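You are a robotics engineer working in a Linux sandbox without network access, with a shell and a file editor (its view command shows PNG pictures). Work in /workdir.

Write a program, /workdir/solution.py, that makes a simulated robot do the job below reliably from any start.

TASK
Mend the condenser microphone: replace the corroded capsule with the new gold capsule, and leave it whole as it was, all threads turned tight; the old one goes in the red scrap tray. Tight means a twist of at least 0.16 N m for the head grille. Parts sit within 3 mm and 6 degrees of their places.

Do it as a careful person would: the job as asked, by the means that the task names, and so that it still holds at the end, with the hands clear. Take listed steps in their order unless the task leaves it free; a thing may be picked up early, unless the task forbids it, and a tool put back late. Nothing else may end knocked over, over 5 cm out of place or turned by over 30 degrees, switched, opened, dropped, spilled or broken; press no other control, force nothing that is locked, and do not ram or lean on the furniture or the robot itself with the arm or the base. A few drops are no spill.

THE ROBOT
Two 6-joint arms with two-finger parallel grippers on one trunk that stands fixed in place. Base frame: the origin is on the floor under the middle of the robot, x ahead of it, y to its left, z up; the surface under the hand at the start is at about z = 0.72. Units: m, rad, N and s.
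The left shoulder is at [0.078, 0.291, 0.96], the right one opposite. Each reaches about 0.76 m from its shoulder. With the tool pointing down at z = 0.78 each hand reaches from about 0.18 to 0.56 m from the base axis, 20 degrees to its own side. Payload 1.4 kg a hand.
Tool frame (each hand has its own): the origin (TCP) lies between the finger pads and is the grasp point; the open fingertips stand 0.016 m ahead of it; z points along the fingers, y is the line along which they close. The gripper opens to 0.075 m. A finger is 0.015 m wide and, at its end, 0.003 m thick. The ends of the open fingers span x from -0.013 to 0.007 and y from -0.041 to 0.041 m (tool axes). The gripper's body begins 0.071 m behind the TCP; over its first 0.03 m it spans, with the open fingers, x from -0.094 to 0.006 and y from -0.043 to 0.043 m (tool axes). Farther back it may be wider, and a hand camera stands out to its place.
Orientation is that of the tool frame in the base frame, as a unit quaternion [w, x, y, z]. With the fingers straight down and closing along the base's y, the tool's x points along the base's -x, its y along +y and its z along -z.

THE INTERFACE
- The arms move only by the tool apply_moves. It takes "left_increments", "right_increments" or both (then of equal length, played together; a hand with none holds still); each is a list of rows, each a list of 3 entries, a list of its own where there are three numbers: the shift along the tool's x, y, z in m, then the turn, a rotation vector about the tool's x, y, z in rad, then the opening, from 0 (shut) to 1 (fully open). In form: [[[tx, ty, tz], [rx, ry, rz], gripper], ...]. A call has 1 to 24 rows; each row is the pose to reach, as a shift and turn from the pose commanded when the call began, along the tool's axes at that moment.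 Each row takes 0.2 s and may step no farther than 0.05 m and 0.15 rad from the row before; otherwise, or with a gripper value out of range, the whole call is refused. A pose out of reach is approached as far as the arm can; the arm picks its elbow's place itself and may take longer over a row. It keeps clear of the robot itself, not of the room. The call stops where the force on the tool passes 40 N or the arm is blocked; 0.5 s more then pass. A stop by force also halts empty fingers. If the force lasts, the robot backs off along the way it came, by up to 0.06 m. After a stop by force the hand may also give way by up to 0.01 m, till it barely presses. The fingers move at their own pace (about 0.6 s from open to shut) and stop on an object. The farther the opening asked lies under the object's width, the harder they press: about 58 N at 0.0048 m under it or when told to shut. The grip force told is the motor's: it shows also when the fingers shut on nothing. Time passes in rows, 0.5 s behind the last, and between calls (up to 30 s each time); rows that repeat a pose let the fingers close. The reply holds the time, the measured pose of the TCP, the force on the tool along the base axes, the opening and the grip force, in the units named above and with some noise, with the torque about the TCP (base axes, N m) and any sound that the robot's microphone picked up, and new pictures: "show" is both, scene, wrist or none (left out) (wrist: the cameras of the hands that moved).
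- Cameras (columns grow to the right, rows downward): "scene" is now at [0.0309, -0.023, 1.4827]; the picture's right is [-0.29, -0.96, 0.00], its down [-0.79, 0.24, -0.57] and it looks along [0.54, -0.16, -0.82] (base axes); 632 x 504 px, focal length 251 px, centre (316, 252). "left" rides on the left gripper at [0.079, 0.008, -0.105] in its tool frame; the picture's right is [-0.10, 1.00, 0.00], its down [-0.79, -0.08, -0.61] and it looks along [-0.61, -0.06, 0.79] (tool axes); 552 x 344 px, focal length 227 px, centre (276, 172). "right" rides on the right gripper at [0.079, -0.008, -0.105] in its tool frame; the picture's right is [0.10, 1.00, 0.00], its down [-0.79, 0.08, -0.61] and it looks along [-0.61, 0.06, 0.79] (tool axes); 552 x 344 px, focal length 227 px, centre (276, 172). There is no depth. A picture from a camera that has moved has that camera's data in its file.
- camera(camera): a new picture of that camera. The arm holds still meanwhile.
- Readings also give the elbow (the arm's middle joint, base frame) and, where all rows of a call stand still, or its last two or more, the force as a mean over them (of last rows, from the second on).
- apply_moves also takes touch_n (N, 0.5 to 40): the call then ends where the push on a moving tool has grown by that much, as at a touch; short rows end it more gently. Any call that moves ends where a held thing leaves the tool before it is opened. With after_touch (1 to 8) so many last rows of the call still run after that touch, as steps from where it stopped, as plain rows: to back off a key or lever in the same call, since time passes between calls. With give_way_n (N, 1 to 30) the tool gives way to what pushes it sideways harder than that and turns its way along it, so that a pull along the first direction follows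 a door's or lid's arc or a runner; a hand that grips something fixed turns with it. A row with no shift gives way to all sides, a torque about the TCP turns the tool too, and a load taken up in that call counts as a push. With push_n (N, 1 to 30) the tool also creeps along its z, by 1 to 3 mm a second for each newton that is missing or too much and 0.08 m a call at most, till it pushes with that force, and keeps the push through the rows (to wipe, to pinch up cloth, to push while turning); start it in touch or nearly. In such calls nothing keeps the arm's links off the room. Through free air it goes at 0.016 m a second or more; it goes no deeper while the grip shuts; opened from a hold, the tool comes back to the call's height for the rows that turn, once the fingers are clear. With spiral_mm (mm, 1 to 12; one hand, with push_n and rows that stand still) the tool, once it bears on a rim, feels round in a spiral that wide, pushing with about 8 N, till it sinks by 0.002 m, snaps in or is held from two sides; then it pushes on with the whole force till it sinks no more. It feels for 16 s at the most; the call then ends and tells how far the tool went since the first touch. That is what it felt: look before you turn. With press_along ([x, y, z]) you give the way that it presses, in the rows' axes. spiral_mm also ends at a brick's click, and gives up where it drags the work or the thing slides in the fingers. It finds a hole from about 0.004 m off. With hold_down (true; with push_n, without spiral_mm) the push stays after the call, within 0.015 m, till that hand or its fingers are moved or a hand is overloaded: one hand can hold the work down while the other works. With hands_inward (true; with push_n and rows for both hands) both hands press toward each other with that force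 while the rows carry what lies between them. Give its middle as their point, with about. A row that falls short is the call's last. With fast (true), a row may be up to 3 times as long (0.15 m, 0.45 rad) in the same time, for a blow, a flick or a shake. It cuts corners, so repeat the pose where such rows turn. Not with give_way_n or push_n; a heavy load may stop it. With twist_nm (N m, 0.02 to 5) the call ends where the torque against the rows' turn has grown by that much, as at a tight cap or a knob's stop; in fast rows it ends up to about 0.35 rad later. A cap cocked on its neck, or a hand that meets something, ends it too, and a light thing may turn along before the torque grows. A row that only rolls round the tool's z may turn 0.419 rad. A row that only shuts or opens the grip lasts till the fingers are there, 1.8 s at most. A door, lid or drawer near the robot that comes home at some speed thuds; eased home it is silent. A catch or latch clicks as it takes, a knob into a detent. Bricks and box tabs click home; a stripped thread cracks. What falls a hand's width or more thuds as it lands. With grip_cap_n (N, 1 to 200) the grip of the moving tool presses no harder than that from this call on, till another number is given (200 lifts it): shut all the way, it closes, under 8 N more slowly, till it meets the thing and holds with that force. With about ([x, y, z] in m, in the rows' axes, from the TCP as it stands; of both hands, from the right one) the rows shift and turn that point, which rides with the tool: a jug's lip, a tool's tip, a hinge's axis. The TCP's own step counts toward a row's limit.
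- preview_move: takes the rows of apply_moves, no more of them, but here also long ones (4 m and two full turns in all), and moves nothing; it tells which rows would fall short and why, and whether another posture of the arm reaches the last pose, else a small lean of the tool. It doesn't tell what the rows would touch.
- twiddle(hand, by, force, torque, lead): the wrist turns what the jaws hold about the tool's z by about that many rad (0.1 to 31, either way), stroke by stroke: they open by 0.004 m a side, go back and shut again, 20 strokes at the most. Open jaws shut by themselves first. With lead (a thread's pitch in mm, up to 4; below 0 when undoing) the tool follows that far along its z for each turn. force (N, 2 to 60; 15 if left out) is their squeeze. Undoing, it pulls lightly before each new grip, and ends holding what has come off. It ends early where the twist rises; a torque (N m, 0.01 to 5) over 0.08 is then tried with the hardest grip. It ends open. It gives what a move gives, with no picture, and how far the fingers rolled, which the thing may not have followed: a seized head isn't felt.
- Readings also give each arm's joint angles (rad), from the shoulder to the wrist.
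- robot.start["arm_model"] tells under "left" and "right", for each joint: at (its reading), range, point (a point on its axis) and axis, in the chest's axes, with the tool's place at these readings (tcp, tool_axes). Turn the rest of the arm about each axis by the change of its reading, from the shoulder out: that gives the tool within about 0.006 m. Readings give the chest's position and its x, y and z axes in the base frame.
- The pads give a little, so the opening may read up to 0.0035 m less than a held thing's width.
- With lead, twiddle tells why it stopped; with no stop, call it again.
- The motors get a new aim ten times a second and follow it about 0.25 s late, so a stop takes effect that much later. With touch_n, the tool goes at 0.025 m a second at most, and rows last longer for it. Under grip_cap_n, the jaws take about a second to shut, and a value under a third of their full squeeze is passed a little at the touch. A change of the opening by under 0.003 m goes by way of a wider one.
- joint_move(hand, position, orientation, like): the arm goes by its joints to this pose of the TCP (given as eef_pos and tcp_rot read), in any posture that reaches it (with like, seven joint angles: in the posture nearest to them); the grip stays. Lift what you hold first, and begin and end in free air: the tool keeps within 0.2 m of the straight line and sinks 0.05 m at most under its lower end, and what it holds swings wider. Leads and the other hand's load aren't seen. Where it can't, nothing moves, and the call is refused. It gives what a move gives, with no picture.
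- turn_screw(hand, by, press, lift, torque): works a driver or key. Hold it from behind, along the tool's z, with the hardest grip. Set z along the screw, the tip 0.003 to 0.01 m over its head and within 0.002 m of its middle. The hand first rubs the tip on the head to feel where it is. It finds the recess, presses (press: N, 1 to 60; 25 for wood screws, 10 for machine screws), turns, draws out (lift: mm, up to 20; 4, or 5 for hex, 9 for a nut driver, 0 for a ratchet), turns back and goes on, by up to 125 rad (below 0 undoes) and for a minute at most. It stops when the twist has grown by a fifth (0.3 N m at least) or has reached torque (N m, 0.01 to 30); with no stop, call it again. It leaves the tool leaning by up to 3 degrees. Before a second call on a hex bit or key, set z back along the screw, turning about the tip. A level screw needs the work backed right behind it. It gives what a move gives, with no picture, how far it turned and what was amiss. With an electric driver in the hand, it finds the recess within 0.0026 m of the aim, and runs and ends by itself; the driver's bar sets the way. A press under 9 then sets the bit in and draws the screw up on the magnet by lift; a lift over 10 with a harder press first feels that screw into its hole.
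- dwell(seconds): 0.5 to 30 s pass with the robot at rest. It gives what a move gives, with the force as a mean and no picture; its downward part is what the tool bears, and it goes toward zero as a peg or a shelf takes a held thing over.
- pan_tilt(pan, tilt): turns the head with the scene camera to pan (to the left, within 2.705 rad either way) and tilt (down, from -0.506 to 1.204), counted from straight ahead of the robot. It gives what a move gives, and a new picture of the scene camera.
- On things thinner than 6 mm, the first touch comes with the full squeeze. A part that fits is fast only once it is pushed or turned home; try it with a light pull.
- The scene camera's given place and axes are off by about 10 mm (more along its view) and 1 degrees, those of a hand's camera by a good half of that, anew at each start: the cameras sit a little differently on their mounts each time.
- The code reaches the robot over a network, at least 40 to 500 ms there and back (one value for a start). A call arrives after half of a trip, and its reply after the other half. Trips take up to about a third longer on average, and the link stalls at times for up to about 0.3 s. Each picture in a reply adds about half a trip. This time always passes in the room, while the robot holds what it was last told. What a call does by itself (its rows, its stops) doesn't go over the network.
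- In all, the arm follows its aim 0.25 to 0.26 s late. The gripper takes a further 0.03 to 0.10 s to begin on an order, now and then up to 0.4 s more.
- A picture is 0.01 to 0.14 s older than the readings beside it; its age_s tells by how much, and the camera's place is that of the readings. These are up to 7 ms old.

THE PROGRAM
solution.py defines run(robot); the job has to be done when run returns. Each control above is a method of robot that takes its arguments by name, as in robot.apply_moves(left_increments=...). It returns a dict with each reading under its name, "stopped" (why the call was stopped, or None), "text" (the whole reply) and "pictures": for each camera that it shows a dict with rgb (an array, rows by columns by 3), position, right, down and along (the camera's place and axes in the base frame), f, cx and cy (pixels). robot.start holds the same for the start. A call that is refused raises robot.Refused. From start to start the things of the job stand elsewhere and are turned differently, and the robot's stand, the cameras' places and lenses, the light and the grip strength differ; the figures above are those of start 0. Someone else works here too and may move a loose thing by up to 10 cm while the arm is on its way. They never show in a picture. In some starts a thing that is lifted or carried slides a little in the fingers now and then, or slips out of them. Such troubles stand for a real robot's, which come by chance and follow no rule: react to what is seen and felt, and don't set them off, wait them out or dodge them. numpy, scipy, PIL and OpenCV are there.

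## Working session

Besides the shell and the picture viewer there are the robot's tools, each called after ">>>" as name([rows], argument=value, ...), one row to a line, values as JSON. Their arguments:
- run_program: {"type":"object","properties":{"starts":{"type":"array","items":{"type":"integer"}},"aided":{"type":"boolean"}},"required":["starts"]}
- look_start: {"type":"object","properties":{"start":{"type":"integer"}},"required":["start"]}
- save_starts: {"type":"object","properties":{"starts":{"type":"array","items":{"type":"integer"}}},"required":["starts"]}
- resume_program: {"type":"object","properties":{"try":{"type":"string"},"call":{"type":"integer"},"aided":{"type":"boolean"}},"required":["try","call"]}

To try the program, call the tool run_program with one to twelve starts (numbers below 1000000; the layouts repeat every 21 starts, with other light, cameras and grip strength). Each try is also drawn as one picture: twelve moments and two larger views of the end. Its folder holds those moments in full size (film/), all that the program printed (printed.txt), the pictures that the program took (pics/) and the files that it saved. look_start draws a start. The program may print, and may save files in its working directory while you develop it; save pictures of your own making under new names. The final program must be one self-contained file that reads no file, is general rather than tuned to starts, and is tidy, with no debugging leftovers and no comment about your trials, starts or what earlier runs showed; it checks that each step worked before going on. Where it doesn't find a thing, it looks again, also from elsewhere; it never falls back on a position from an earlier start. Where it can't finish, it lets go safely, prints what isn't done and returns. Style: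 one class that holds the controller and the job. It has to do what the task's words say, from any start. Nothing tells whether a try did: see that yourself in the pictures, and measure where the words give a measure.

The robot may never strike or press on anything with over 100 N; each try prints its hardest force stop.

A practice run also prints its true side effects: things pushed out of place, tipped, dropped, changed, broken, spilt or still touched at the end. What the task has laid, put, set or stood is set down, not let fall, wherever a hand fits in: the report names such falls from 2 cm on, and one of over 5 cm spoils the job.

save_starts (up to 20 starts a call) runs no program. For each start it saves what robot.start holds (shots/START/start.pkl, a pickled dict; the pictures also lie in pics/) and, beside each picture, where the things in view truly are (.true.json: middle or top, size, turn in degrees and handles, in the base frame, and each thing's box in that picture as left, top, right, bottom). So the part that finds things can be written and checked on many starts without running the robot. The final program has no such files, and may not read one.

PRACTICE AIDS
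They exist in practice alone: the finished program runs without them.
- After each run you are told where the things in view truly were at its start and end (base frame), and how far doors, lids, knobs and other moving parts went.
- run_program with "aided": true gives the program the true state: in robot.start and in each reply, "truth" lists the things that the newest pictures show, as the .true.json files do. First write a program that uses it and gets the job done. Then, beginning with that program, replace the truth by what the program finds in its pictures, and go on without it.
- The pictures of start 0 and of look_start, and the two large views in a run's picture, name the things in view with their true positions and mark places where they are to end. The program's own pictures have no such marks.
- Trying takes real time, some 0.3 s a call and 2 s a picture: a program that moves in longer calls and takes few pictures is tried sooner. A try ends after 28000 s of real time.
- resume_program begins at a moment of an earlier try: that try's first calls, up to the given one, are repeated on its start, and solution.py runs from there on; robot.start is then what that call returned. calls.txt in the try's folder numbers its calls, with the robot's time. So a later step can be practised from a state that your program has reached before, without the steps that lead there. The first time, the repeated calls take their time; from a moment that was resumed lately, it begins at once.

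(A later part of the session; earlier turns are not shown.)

```bash
cd /workdir; ls; wc -l sol/*.py solution.py; cat dev/final.sh; awk 'length>130' solution.py
```

```text
dev
pics
runs
shots
sol
solution.py
start0
tmp
   159 sol/00_head.py
    86 sol/10_kin.py
   140 sol/20_motion.py
   157 sol/30_calib.py
   174 sol/40_fit.py
   291 sol/50_find.py
   247 sol/60_plan.py
   491 sol/70_job.py
  1749 solution.py
  3494 total
#!/bin/bash
cd /workdir; { cat sol/*.py; printf '\n\ndef run(robot):\n    MicrophoneMender(robot).mend()\n'; } > solution.py
python -c "import ast;ast.parse(open('solution.py').read())"
            for name, colour, stain, on in (("corroded capsule", "green", "dark", "mic"), ("gold capsule", "brass/gold", "gold", "lost")))
        tall = arm.landmarks[np.all((arm.landmarks > (0.3, -0.5, self.level + 0.03)) & (arm.landmarks < (0.9, 0.6, 1.05)), axis=1)]
            seats += [(UP * thing.seat + 0.009 * heading(yaw), turn(0.2 * cross(UP, heading(yaw)))) for yaw in np.arange(8) * np.pi / 4]
                         [0.0005 + p[0] ** 2 * 30, 0.0005 + p[1] ** 2 * 30, 0.003, 0.02, 0.02, spin], self.others(thing)) for p, R in seats]
        clouds += [self.hand_points(other, self.park_joints(other), FULL_OPEN)[0] for other in self.arms.values() if other is not arm]
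        risk = 2 * ramp(gap, 0.02, 0.004) + 0.5 * ramp(height, 0.008, 0.001) + ramp(margin, 0.25, 0.08) + 2.5 * ramp(q[2], 0.8, 0.3)
        options = [(hold.cost + self.awkwardness(arm, *self.tool_pose(pose.p, pose.R, hold)), hold) for hold in self.holds(thing, pose)]
                 self.mic.R @ turn(UP * (self.facing + (step + 4) * np.pi / 8))) for step in range(0, 16, 8 if thing.on == "mic" else 1)]
        return [(0.0, self.mic.p + self.mic.R[:, 2] * thing.seat, self.mic.R @ turn(UP * yaw)) for yaw in np.arange(32) * np.pi / 16]
```

```bash
cd /workdir; sed -n 1,520p solution.py
```

```text
"""Mend the condenser microphone: swap its corroded capsule for the gold one."""
from types import SimpleNamespace as Record

import cv2
import numpy as np
from scipy import ndimage
from scipy.optimize import least_squares
from scipy.spatial import cKDTree
from scipy.spatial.transform import Rotation

UP = np.array([0.0, 0.0, 1.0])
TABLE = 0.72
FULL_OPEN = 0.075
JOINTS = [0, 1, 3, 4, 5, 6]
# How far friction lets each joint rest from its command (rad).
FRICTION = np.array([0.008, 0.025, 0.024, 0.027, 0.019, 0.017])
# How far the command must lead the readings to bear the arm's own weight, until that has been measured.
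DROOP = np.array([0, -0.005, -0.006, 0, 0, 0])
STIFFNESS = np.array([75.0, 75.0, 75.0, 10.0, 10.0, 10.0])
SHOULDER, ROLL = np.eye(6)[1], np.eye(6)[5]
# Signs with which the joints' dithers largely cancel at the tool.
DITHER = np.array([1, 1, -1, 1, 1, 1])
FINGERTIP = np.array([0.003, 0.0395, 0.016])
# Tool poses (x, y, z, yaw, lean) of the left hand for its calibration; mirrored for the right.
SURVEY = [(0.27, 0.22, 0.97, -0.2, 0.15), (0.30, 0.05, 0.99, -0.3, 0.5), (0.36, 0.03, 0.97, 0.6, 0.3),
          (0.46, 0.08, 0.99, 0.1, 0.65), (0.47, 0.16, 0.97, -0.6, 0.4), (0.36, 0.20, 1.05, -0.9, 0.7),
          (0.35, 0.14, 0.98, 0.1, 0.75), (0.32, 0.28, 1.05, 0.5, 0.7), (0.43, 0.30, 0.97, 0.4, 0.3),
          (0.48, 0.36, 0.99, -0.3, 0.7), (0.42, 0.42, 0.97, -0.9, 0.35), (0.30, 0.42, 0.98, -0.7, 0.6),
          (0.25, 0.45, 0.98, 0.0, 0.2)]
LOOKOUTS = [[SURVEY[0], SURVEY[2], SURVEY[10]], [(0.3, 0.1, 0.96, 1.0, 0.1), (0.3, 0.4, 0.96, -1.3, 0.0), SURVEY[1]],
            [SURVEY[4], SURVEY[8], SURVEY[12]]]
# The wrist rolls about a line this far beside the TCP, so the grille is turned there.
ROLL_AXIS = np.array([-0.044, 0.0, -0.009])

# Outline of one finger, y counted from its pad, and of the gripper's body (tool axes).
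FINGER = np.array([(0.005, 0, 0.016), (0.005, 0.003, 0.016), (-0.003, 0, 0.016), (0.006, 0.017, -0.045),
                   (0.006, 0.028, -0.066), (-0.02, 0, -0.003), (-0.094, 0, -0.07)])
PALM = np.array([(x, y, z) for x in (-0.094, 0.008) for y in (-0.046, 0.046) for z in (-0.11, -0.063)])

# Brightness, yellowness and glitter of the surfaces, the table's being (1, 0, 0); a mirror's edges are not used.
TONES = dict(table=(1.0, 0, 0), black=(0.33, 0, 0), green=(0.36, 0, 0), mesh=(0.4, 0, 0), steel=(0.85, 0, 0),
             band=(0.7, 0, 0), dome=(0.9, 0, 1), white=(1.05, 0, 0), gold=(0.75, 0.7, 0), brass=(0.4, 0.35, 0),
             hole=(0.45, 0.1, 0), mirror=(np.nan, 0, 0))
# Things are made of frustums: surface (or side/ends), radius at each end, and the ends (a number is a height on the axis).
BODY = [("black", 0.0458, 0.0458, 0.0023, 0.0138), ("black", 0.0302, 0.0302, 0.0138, 0.0407),
        ("steel/mirror", 0.026, 0.026, 0.0407, 0.098), ("black", 0.0262, 0.0262, 0.0824, 0.086),
        ("gold", 0.0227, 0.0227, 0.098, 0.1037), ("gold", 0.0227, 0.0222, 0.1037, 0.1049),
        ("white", 0.0113, 0.0113, 0.1049, 0.113), ("hole", 0.0064, 0.0064, 0.113, 0.1131)]
# Corners of the knob on the microphone's side, with x toward its front.
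KNOB = np.array([(x, y, z) for x in (-0.008, 0.008) for y in (0.046, 0.058) for z in (0.027, 0.043)])
GRILLE = [("band", 0.0265, 0.0265, -0.0333, -0.0196), ("mesh", 0.0265, 0.0263, -0.0196, 0.0215),
          ("band", 0.0263, 0.0258, 0.0215, 0.0307), ("dome", 0.0258, 0.0258, 0.0307, 0.0308)]
STEM = [("gold", 0.0055, 0.0055, -0.0315, -0.0241), ("black", 0.0097, 0.0097, -0.0241, -0.021),
        ("black", 0.0097, 0.005, -0.021, -0.015)]
DISC = (0.01665, 0.01665, (0, -0.0041, 0), (0, 0.0041, 0))
# Heights over the table of the middles of the screwed-down grille and of the seated capsule's disc.
GRILLE_SEAT, CAPSULE_SEAT = 0.1313, 0.1378
WHOLE = BODY[:4] + [(name, first, last, low + GRILLE_SEAT, high + GRILLE_SEAT) for name, first, last, low, high in GRILLE]
# Ways to rest on the table: height of the thing's origin, its tilt, and how many headings look different.
CAPSULE_RESTS = [(0.0317, (0, 0, 0), 8), (0.0063, (1.70, 0, 0), 16), (0.01685, (0, 1.21, 0), 16)]
GRILLE_RESTS = [(0.0333, (0, 0, 0), 1), (0.0265, (np.pi / 2, 0, 0), 16), (0.0333, (np.pi, 0, 0), 1)]
# The height of the grille's foot where it meets the boss, and where it sits on the start of the thread.
BOSS_TOP, THREAD_START = 0.105, 0.1033
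SOCKET_TOP, THREAD_TURN = 0.113, 6 * np.pi
# Twists (N m): one that counts as tight, with a margin over what is asked, and one that only the thread's end bears.
TIGHT, DEAD_STOP = 0.25, 0.55
# The microphone's weight (N), and the farthest from the shoulder that the wrist stands upright over it with ease.
MIC_WEIGHT, EASY_REACH = 11.5, 0.493
TRAY = np.array([0.13, 0.11, 0.025])

# The share of a thing's edges that a picture must show for the thing to count as seen.
FAIR_FIT = 0.47
CELL = 0.004
GRID = np.stack(np.meshgrid(np.arange(0.16, 0.8, CELL), np.arange(-0.56, 0.68, CELL), [0.0], indexing="ij"), -1)[:, :, 0]


def unit(v):
    v = np.asarray(v, float)
    return v / np.maximum(np.linalg.norm(v, axis=-1, keepdims=True), 1e-12)


def wrap(angle, period=2 * np.pi):
    return (angle + period / 2) % period - period / 2


def ramp(value, zero, one):
    return np.clip((value - zero) / (one - zero), 0, 1)


def lattice(*axes):
    return np.stack(np.meshgrid(*axes, indexing="ij"), -1).reshape(-1, len(axes))


def cross(a, b):
    return np.stack([a[..., 1] * b[..., 2] - a[..., 2] * b[..., 1],
                     a[..., 2] * b[..., 0] - a[..., 0] * b[..., 2],
                     a[..., 0] * b[..., 1] - a[..., 1] * b[..., 0]], -1)


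def turn(rotvec):
    return cv2.Rodrigues(np.array(rotvec, float))[0]


def rotvec_of(matrix):
    return Rotation.from_matrix(matrix).as_rotvec()


def heading(angle):
    return np.array([np.cos(angle), np.sin(angle), 0.0])


def bearing(v):
    return np.arctan2(v[1], v[0])


def wires(corners, count=5):
    """Points along all lines between the corners."""
    return np.vstack([np.linspace(a, b, count) for i, a in enumerate(corners) for b in corners[:i]])


def tool_axes(yaw, lean=0.0, roll=0.0):
    """Fingers down, leaning by lean toward the heading yaw; the camera trails on the other side."""
    return turn([0, 0, yaw]) @ turn([0, -lean, 0]) @ np.diag([-1.0, 1.0, -1.0]) @ turn([0, 0, roll])


FINGER_WIRES, PALM_WIRES = wires(FINGER), wires(PALM, 4)


class MicrophoneMender:
    """Controller for the two soft arms, and the repair job done with them."""

    class Trouble(Exception):
        """The job cannot go on."""

    class Setback(Trouble):
        """A step went wrong; what is known has been updated, and it may be tried again."""

    def __init__(self, robot):
        self.robot = robot
        self.state = robot.start
        self.arms = {side: self.make_arm(side) for side in ("left", "right")}
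        self.left = self.arms["left"]
        self.mic = self.make_thing("microphone", BODY, "dark", [(0.0, (0, 0, 0), 1)], heart=0.012)
        self.grille = self.make_thing("grille", GRILLE, "dark", GRILLE_RESTS, heart=-0.024, on="thread", width=0.05, squeeze=30,
                                      opening=0.075, seat=THREAD_START + 0.0333, play=(0.0005, 0.01, 0.015, 0.01))
        self.old, self.gold = (
            self.make_thing(name, STEM + [(colour,) + DISC], stain, CAPSULE_RESTS, on=on, width=0.0325, squeeze=200,
                            opening=0.054, seat=CAPSULE_SEAT, play=(0.004, 0.06, 0.1, 0.012))
            for name, colour, stain, on in (("corroded capsule", "green", "dark", "mic"), ("gold capsule", "brass/gold", "gold", "lost")))
        self.things = [self.mic, self.grille, self.old, self.gold]
        self.tray = Record(p=None, R=None)
        self.level = TABLE
        self.table = self.bare = np.ones(GRID.shape[:2], bool)
        self.clutter = np.zeros((0, 3))
        self.facing = None
        self.wound, self.jammed, self.draws = THREAD_TURN, False, 0
        self.heard = ""
        self.doubt = 0
        self.random = np.random.default_rng(0)

    # ------------------------------------------------------------------ kinematics

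    def make_arm(self, side):
        start = self.robot.start
        model = start["arm_model"][side]
        chest, axes = np.array(start["chest position"]), np.array(start["chest axes"]).T
        arm = Record(
            side=side,
            at=np.array(model["at"])[JOINTS],
            limits=np.array(model["range"])[JOINTS],
            points=np.array(model["point"])[JOINTS] @ axes.T + chest,
            axes=unit(np.array(model["axis"])[JOINTS] @ axes.T),
            tcp=axes @ model["tcp"] + chest,
            tcp_axes=Rotation.from_matrix(axes @ np.array(model["tool_axes"]).T).as_matrix(),
            offsets=np.zeros(6),
            shift=np.zeros(3),
            droop=DROOP,
            calibrated=False,
            jolted=False,
            load=None,
            grip=min(1.0, start[side + "_width"] / FULL_OPEN))
        picture = start["pictures"][side]
        p, R = self.read_pose(arm, start)
        arm.camera_at = R.T @ (picture["position"] - p)
        arm.camera_axes = Rotation.from_matrix(R.T @ self.picture_axes(picture)).as_matrix()
        arm.command = self.joints(arm, start)
        return arm

    @staticmethod
    def picture_axes(picture):
        return np.array([picture["right"], picture["down"], picture["along"]]).T

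    @staticmethod
    def read_pose(arm, reply):
        w, x, y, z = reply[arm.side + "_tcp_rot"]
        return np.array(reply[arm.side + "_eef_pos"]), Rotation.from_quat([x, y, z, w]).as_matrix()

    @staticmethod
    def chain(arm, q):
        """Tool pose, Jacobian and joint places for the given joint angles."""
        R, t = np.eye(3), np.zeros(3)
        places, axes = np.empty((6, 3)), np.empty((6, 3))
        for i in range(6):
            places[i], axes[i] = R @ arm.points[i] + t, R @ arm.axes[i]
            R = R @ turn(arm.axes[i] * (q[i] - arm.at[i]))
            t = places[i] - R @ arm.points[i]
        p = R @ arm.tcp + t
        return p, R @ arm.tcp_axes, np.vstack([cross(axes, p - places).T, axes.T]), places

    def joints(self, arm, reply=None):
        """Joint readings, sharpened with the finer reading of the tool pose."""
        reply = reply or self.state
        q = np.array(reply[arm.side + "_joint angles"])[JOINTS]
        p, R, J, _ = self.chain(arm, q)
        p_read, R_read = self.read_pose(arm, reply)
        weight = np.repeat([5.0, 0.75], 3)
        Jw = J * weight[:, None]
        gap = weight * np.r_[p_read - p, rotvec_of(R_read @ R.T)]
        return q + np.linalg.solve(Jw.T @ Jw + np.eye(6), Jw.T @ gap)

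    def pose(self, arm, q=None):
        """Where the tool truly is at these joint readings (by default the present ones)."""
        p, R = self.chain(arm, (self.joints(arm) if q is None else q) + arm.offsets)[:2]
        return p + arm.shift, R

    def solve(self, arm, p, R, seed=None, margin=0.04):
        """Joint readings that truly put the tool at this pose, or None."""
        if seed is None:
            swing = bearing(p - arm.points[0]) - bearing(arm.tcp - arm.points[0])
            seed = [arm.at[0] + swing * arm.axes[0, 2], 1.0, 1.5, 0.4, 1.57, 0.0]
        q = np.array(seed, float)
        weight = np.repeat([1.0, 0.2], 3)
        for _ in range(40):
            p_now, R_now, J, _ = self.chain(arm, q + arm.offsets)
            gap = weight * np.r_[p - arm.shift - p_now, cv2.Rodrigues(R @ R_now.T)[0].ravel()]
            if np.abs(gap).max() < 2e-5:
                return q
            Jw = J * weight[:, None]
            step = np.linalg.solve(Jw.T @ Jw + 1e-5 * np.eye(6), Jw.T @ gap)
            moved = np.clip(q + step * min(1.0, 0.5 / np.abs(step).max()),
                            arm.limits[:, 0] + margin, arm.limits[:, 1] - margin)
            if np.abs(moved - q).max() < 1e-5:
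                break
            q = moved
        return None

    # ------------------------------------------------------------------ motion

    def call(self, name, **arguments):
        reply = getattr(self.robot, name)(**arguments)
        if "left_eef_pos" in reply:
            self.state = reply
        self.heard += str(reply.get("heard", ""))
        return reply

    def play(self, arm, path, grip=None, show=None, **options):
        """Command these joint angles row by row. grip is one opening, or one for each row."""
        grips = np.broadcast_to(arm.grip if grip is None else grip, len(path))
        path = np.clip(path, arm.limits[:, 0] + 0.003, arm.limits[:, 1] - 0.003)
        longest = np.array([0.045, 0.14]) * (3 if options.get("fast") else 1)
        steps, about = [], np.array(options.get("about", np.zeros(3)))
        for before, q, opening in zip(np.vstack([arm.command, path]), path, grips):
            speed = self.chain(arm, (before + q) / 2)[2] @ (q - before)
            count = 1 + int(np.max(np.linalg.norm(speed.reshape(2, 3), axis=1) / longest))
            steps += [(part, float(opening)) for part in np.linspace(before, q, count + 1)[1:]]
        while steps:
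            p0, R0 = self.chain(arm, arm.command)[:2]
            rows = []
            for q, opening in steps[:24]:
                p, R = self.chain(arm, q)[:2]
                rows.append([(R0.T @ (p + R @ about - p0) - about).tolist(), rotvec_of(R0.T @ R).tolist(), opening])
            steps = steps[24:]
            if show and not steps:
                options["show"] = show
            reply = self.call("apply_moves", **{arm.side + "_increments": rows}, **options)
            arm.command, arm.grip = q, opening
            halted = reply["stopped"] or any("out of reach" in key for key in reply)
            if halted:
                arm.command, arm.jolted = self.joints(arm), "twist_nm" not in options
            if arm.load and (reply[arm.side + "_width"] < 0.004 or "left the tool" in str(halted)):
                thing, arm.load = arm.load, None
                thing.p, thing.on = self.pose(arm)[0] * [1, 1, 0] + UP * self.level, "lost"
                raise self.Setback(f"the {thing.name} slipped out of the fingers")
            if halted and "twist_nm" in options:
                break
            if halted:
                raise self.Setback(f"the {arm.side} arm was stopped: {reply['stopped'] or 'a pose was out of reach'}")
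        return reply

    def sweep(self, arm, corners, step=0.035):
        """Rows along a joint path from the present command, eased at both ends."""
        corners = np.vstack([arm.command, corners])
        lengths = [0.0]
        for a, b in zip(corners, corners[1:]):
            speeds = [self.chain(arm, a + (b - a) * t)[2] @ (b - a) for t in (0.0, 0.5, 1.0)]
            lengths.append(1e-6 + max(max(np.linalg.norm(v[:3]) / step, np.linalg.norm(v[3:]) / (3.5 * step)) for v in speeds))
        along = np.cumsum(lengths)
        pace = np.ones(int(along[-1]) + 3)
        pace[[0, -1]] = 0.5
        marks = np.cumsum(pace) / pace.sum() * along[-1]
        return np.array([np.interp(marks, along, column) for column in corners.T]).T

    def travel(self, arm, corners, step=0.035, hold=2, **options):
        path = self.sweep(arm, corners, step)
        return self.play(arm, np.vstack([path] + [path[-1]] * hold), **options)

    def shake_in(self, arm, q, chosen=1):
        """Come to rest at a command with a fading dither, which takes the chosen joints' friction out."""
        sizes = np.linspace(1.5, 0.7, 20) * np.tile([1, 1, -1, -1], 5)
        self.play(arm, [q + FRICTION * DITHER * chosen * size for size in sizes] + [q, q], fast=True)

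    def settle(self, arm, q, tolerance=0.001, tries=3):
        """Bring the joint readings to q."""
        for _ in range(tries):
            self.shake_in(arm, q + arm.droop)
            miss = q - self.joints(arm)
            arm.droop = np.clip(arm.droop + 0.6 * miss, -0.05, 0.05)
            gap = self.chain(arm, q)[2] @ miss
            if np.linalg.norm(gap[:3] * [1, 1, 0.4]) < tolerance and np.linalg.norm(gap[3:]) < 8 * tolerance:
                break

    def glide(self, arm, path, hold=2, **options):
        """Follow joint readings closely, each joint led by its own friction."""
        path = np.vstack([self.joints(arm), path])
        lead = 0.9 * FRICTION * np.tanh(np.diff(path, axis=0) / 0.002)
        rows = path[1:] + arm.droop + lead
        return self.play(arm, np.vstack([rows] + [rows[-1]] * hold + [path[-1] + arm.droop]), **options)

    def set_grip(self, arm, width, force=None, **options):
        if force:
            options["grip_cap_n"] = force
        return self.play(arm, [arm.command] * (4 if width == 0 else 2), np.clip(width / FULL_OPEN, 0, 1), **options)

    def way_out(self, arm, q, rise, pivot=np.zeros(3), spacing=0.01, upward=False):
        """Joint readings that lift a load, or draw the empty hand back; it leans about the pivot to spare its reach."""
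        p, R = self.pose(arm, q)
        way = UP if upward or arm.load else -R[:, 2]
        pivot = self.foot(arm) if arm.load else pivot
        lean = np.r_[0, 0, 0, unit(cross(p - arm.points[0], UP))]
        low, high = np.minimum(arm.limits[:, 0] + 0.04, q), np.maximum(arm.limits[:, 1] - 0.04, q)
        low[2], path = min(0.8, q[2]), [q]
        for height in np.linspace(0, rise, 2 + int(rise / spacing))[1:]:
            for _ in range(3):
                p_now, R_now, J, _ = self.chain(arm, q + arm.offsets)
                J[:3] += cross(J[3:].T, R_now @ pivot).T
                gap = np.r_[p + way * height + (R - R_now) @ pivot - arm.shift - p_now, rotvec_of(R @ R_now.T)]
                step, tip = np.linalg.solve(J.T @ J + 1e-7 * np.eye(6), J.T @ np.c_[gap, lean]).T
                needs = (np.clip(q + step, low, high) - q - step) / (tip + 1e-9)
                q = np.clip(q + step + tip * np.clip(needs[2:4].max(), 0, 0.5), low, high)
            path.append(q)

    @staticmethod
    def foot(arm):
        """The middle of the load's lower end, in the tool's axes."""
        return arm.hold.p + arm.hold.R[:, 2] * arm.load.shape.skin[:, 2].min()

    def lever(self, arm, q):
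        """How far the tool sinks for each radian of the shoulder."""
        return -self.chain(arm, q)[2][2, 1]

    def lower(self, arm, depth):
        """Sink by the shoulder alone, so that the other joints stay where friction holds them."""
        q = self.joints(arm)
        start, end = (arm.command + SHOULDER * (q[1] + arm.droop[1] + lead - arm.command[1])
                      for lead in (0.7 * FRICTION[1], FRICTION[1] + depth / self.lever(arm, q)))
        self.play(arm, np.vstack([np.linspace(start, end, 2 + int(depth / 0.003)), end]))

    def press(self, arm, force):
        """Push straight down with about this force on what the tool rests on."""
        q = self.joints(arm)
        give = -force * self.chain(arm, q)[2][2] / STIFFNESS
        end = q + arm.droop + give + SHOULDER * FRICTION
        self.play(arm, np.vstack([np.linspace(arm.command, end, 6)[1:], end]))

    def wiggle(self, arm):
        """Stir the tool round in a small spiral by the wrist."""
        centre, angles = arm.command, np.arange(20) * np.pi / 3
        sizes = FRICTION[3:5] + np.linspace(0.003, 0.018, 20)[:, None]
        rows = np.tile(centre, (22, 1))
        rows[:20, 3:5] += sizes * np.c_[np.cos(angles), np.sin(angles)]
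        self.play(arm, rows, fast=True)

    def relax(self, arm):
        self.play(arm, [self.joints(arm) + arm.droop] * 2)

    # ------------------------------------------------------------------ self-calibration

    def view_of(self, camera, reply):
        """A picture with the best known place of its camera."""
        picture = reply["pictures"][camera]
        view = Record(camera=camera, rgb=np.asarray(picture["rgb"]), f=picture["f"],
                      centre=np.array([picture["cx"], picture["cy"]], float),
                      q=self.joints(self.arms[camera], reply), width=reply[camera + "_width"], load=[])
        self.place_view(view)
        return view

    def place_view(self, view):
        arm = self.arms[view.camera]
        view.tool_p, view.tool_R = self.pose(arm, view.q)
        view.p, view.R = view.tool_p + view.tool_R @ arm.camera_at, view.tool_R @ arm.camera_axes

    @staticmethod
    def project(view, points):
        local = (points - view.p) @ view.R
        return view.centre + view.f * local[..., :2] / np.maximum(local[..., 2:], 1e-3)

    @staticmethod
    def local_rays(view, pixels):
        flat = (np.asarray(pixels, float) - view.centre) / view.f
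        return unit(np.concatenate([flat, np.ones_like(flat[..., :1])], -1))

    def find_fingertips(self, arm, views):
        """The tips of the open fingers in the hand's pictures, and a mask of the gripper."""
        light = np.percentile([view.rgb.mean(2) for view in views], 80, axis=0).astype(np.float32)
        mounted = Record(p=arm.camera_at, R=arm.camera_axes, f=views[0].f, centre=views[0].centre)
        tips, levels = [], []
        for u, v in self.project(mounted, FINGERTIP * [[1, -1, 1], [1, 1, 1]]).astype(int):
            patch = cv2.resize(light[v - 35:v + 45, u - 45:u + 45], None, fx=4, fy=4, interpolation=cv2.INTER_LINEAR)
            levels.append((np.percentile(patch, 3) + np.percentile(patch, 70)) / 2)
            labels, _ = ndimage.label(patch < levels[-1])
            finger = np.bincount(labels[-1], minlength=2)[1:].argmax() + 1
            rows, columns = np.nonzero(labels == finger)
            if len(rows) == 0:
                raise self.Trouble(f"the {arm.side} camera does not show its fingers")
            end = rows < rows.min() + 8
            tips.append([u - 45 + (columns[end].mean() + 0.5) / 4, v - 35 + rows.min() / 4])
        gripper = cv2.dilate((light < np.mean(levels)).astype(np.uint8), np.ones((9, 9), np.uint8))
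        return np.array(tips), gripper

    def match_views(self, views, gripper):
        """Pairs of rays that meet the same spot of the room from two views."""
        sift = cv2.SIFT_create(1500, contrastThreshold=0.015)
        rays, marks = [], []
        for view in views:
            keys, mark = sift.detectAndCompute(cv2.cvtColor(view.rgb, cv2.COLOR_RGB2GRAY), 1 - gripper)
            mark = np.zeros((0, 128), np.float32) if mark is None else mark
            rays.append(self.local_rays(view, np.array([key.pt for key in keys]).reshape(-1, 2) + 0.25))
            marks.append(np.sqrt(mark / mark.sum(1, keepdims=True)))
        matches = []
        for a in range(len(views)):
            for b in range(a):
                if min(len(rays[a]), len(rays[b])) < 20:
                    continue
                likeness = marks[a] @ marks[b].T
                best = likeness.argmax(1)
                second, first = np.sqrt(np.maximum(2 - 2 * np.partition(likeness, -2, 1)[:, -2:], 0)).T
                keep = (likeness.argmax(0)[best] == np.arange(len(best))) & (first < 0.75 * second)
                ra, rb = rays[a][keep], rays[b][best[keep]]
                normal = unit(cross(views[b].p - views[a].p, ra @ views[a].R.T))
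                keep = np.abs((normal * (rb @ views[b].R.T)).sum(1)) < 0.15
                ra, rb = ra[keep], rb[keep]
                if len(ra) < 15:
                    continue
                _, agree = cv2.findEssentialMat(ra[:, :2] / ra[:, 2:], rb[:, :2] / rb[:, 2:], np.eye(3),
                                                cv2.RANSAC, 0.999, 1.0 / views[a].f)
                if agree is not None and agree.sum() >= 12:
                    keep = np.flatnonzero(agree)
                    keep = keep[::1 + len(keep) // 120]
                    matches.append((a, b, ra[keep], rb[keep]))
        return matches

    def fit_calibration(self, arm, views):
        """Joint offsets and camera mount that make the views agree; returns the agreeing share."""
        tips, gripper = self.find_fingertips(arm, views)
        matches = self.match_views(views, gripper)
        if len(matches) < len(views):
            return 0.0
        f = views[0].f
        spread = np.r_[0.002, 0.012, 0.012, 0.04, 0.04, 0.04, [0.005] * 3, [0.008] * 3,
                       np.tile([0.0008, 0.0012, 0.0012, 0.002, 0.002, 0.002], len(views))]

        def mount(x):
            return arm.camera_at + x[6:9], turn(x[9:12]) @ arm.camera_axes

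        def misses(x):
            at, axes = mount(x)
            cameras = []
            for view, slack in zip(views, x[12:].reshape(-1, 6)):
                p, R = self.chain(arm, view.q + x[:6] + slack)[:2]
                cameras.append((p + R @ at, R @ axes))
            out = []
            for a, b, ra, rb in matches:
                base = cameras[b][0] - cameras[a][0]
                ra, rb = ra @ cameras[a][1].T, rb @ cameras[b][1].T
                na, nb = cross(base, ra), cross(base, rb)
                out.append(f * (na * rb).sum(1) / np.sqrt((na ** 2).sum(1) + (nb ** 2).sum(1) + 1e-6))
            return np.concatenate(out)

        def residuals(z, scale):
            x = np.r_[z, np.zeros(len(spread) - len(z))] * spread
            at, axes = mount(x)
            mounted = Record(p=at, R=axes, f=f, centre=views[0].centre)
            tip_miss = self.project(mounted, FINGERTIP * [[1, -1, 1], [1, 1, 1]]) - tips
            miss = misses(x) / scale
            return np.r_[np.sign(miss) * np.sqrt(np.log1p(miss ** 2)) * 0.6, tip_miss.ravel() / 0.3, z]

        z = np.zeros(12)
        for scale in (6.0, 1.5):
            z = least_squares(residuals, z, args=(scale,), max_nfev=15).x
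        z = least_squares(residuals, np.r_[z, np.zeros(len(spread) - 12)], args=(0.4,), max_nfev=10).x
        x = z * spread
        agreeing = np.mean(np.abs(misses(x)) < 0.7)
        if agreeing > 0.75:
            arm.offsets, (arm.camera_at, arm.camera_axes) = x[:6], mount(x)
            arm.calibrated = True
            for view in views:
                self.place_view(view)
            arm.landmarks = np.vstack([self.triangulate(views[a], views[b], ra, rb) for a, b, ra, rb in matches])
        return agreeing

    @staticmethod
    def triangulate(first, second, first_rays, second_rays):
        """The spots where well separated pairs of rays meet."""
        a, b, base = first_rays @ first.R.T, second_rays @ second.R.T, second.p - first.p
        normal = cross(a, b)
        size = np.linalg.norm(normal, axis=1) + 1e-9
        depth = (cross(base, b) * normal).sum(1) / size ** 2
        return (first.p + depth[:, None] * a)[(size > 0.15) & (depth > 0.05) & (np.abs(normal @ base) < 0.003 * size)]
```

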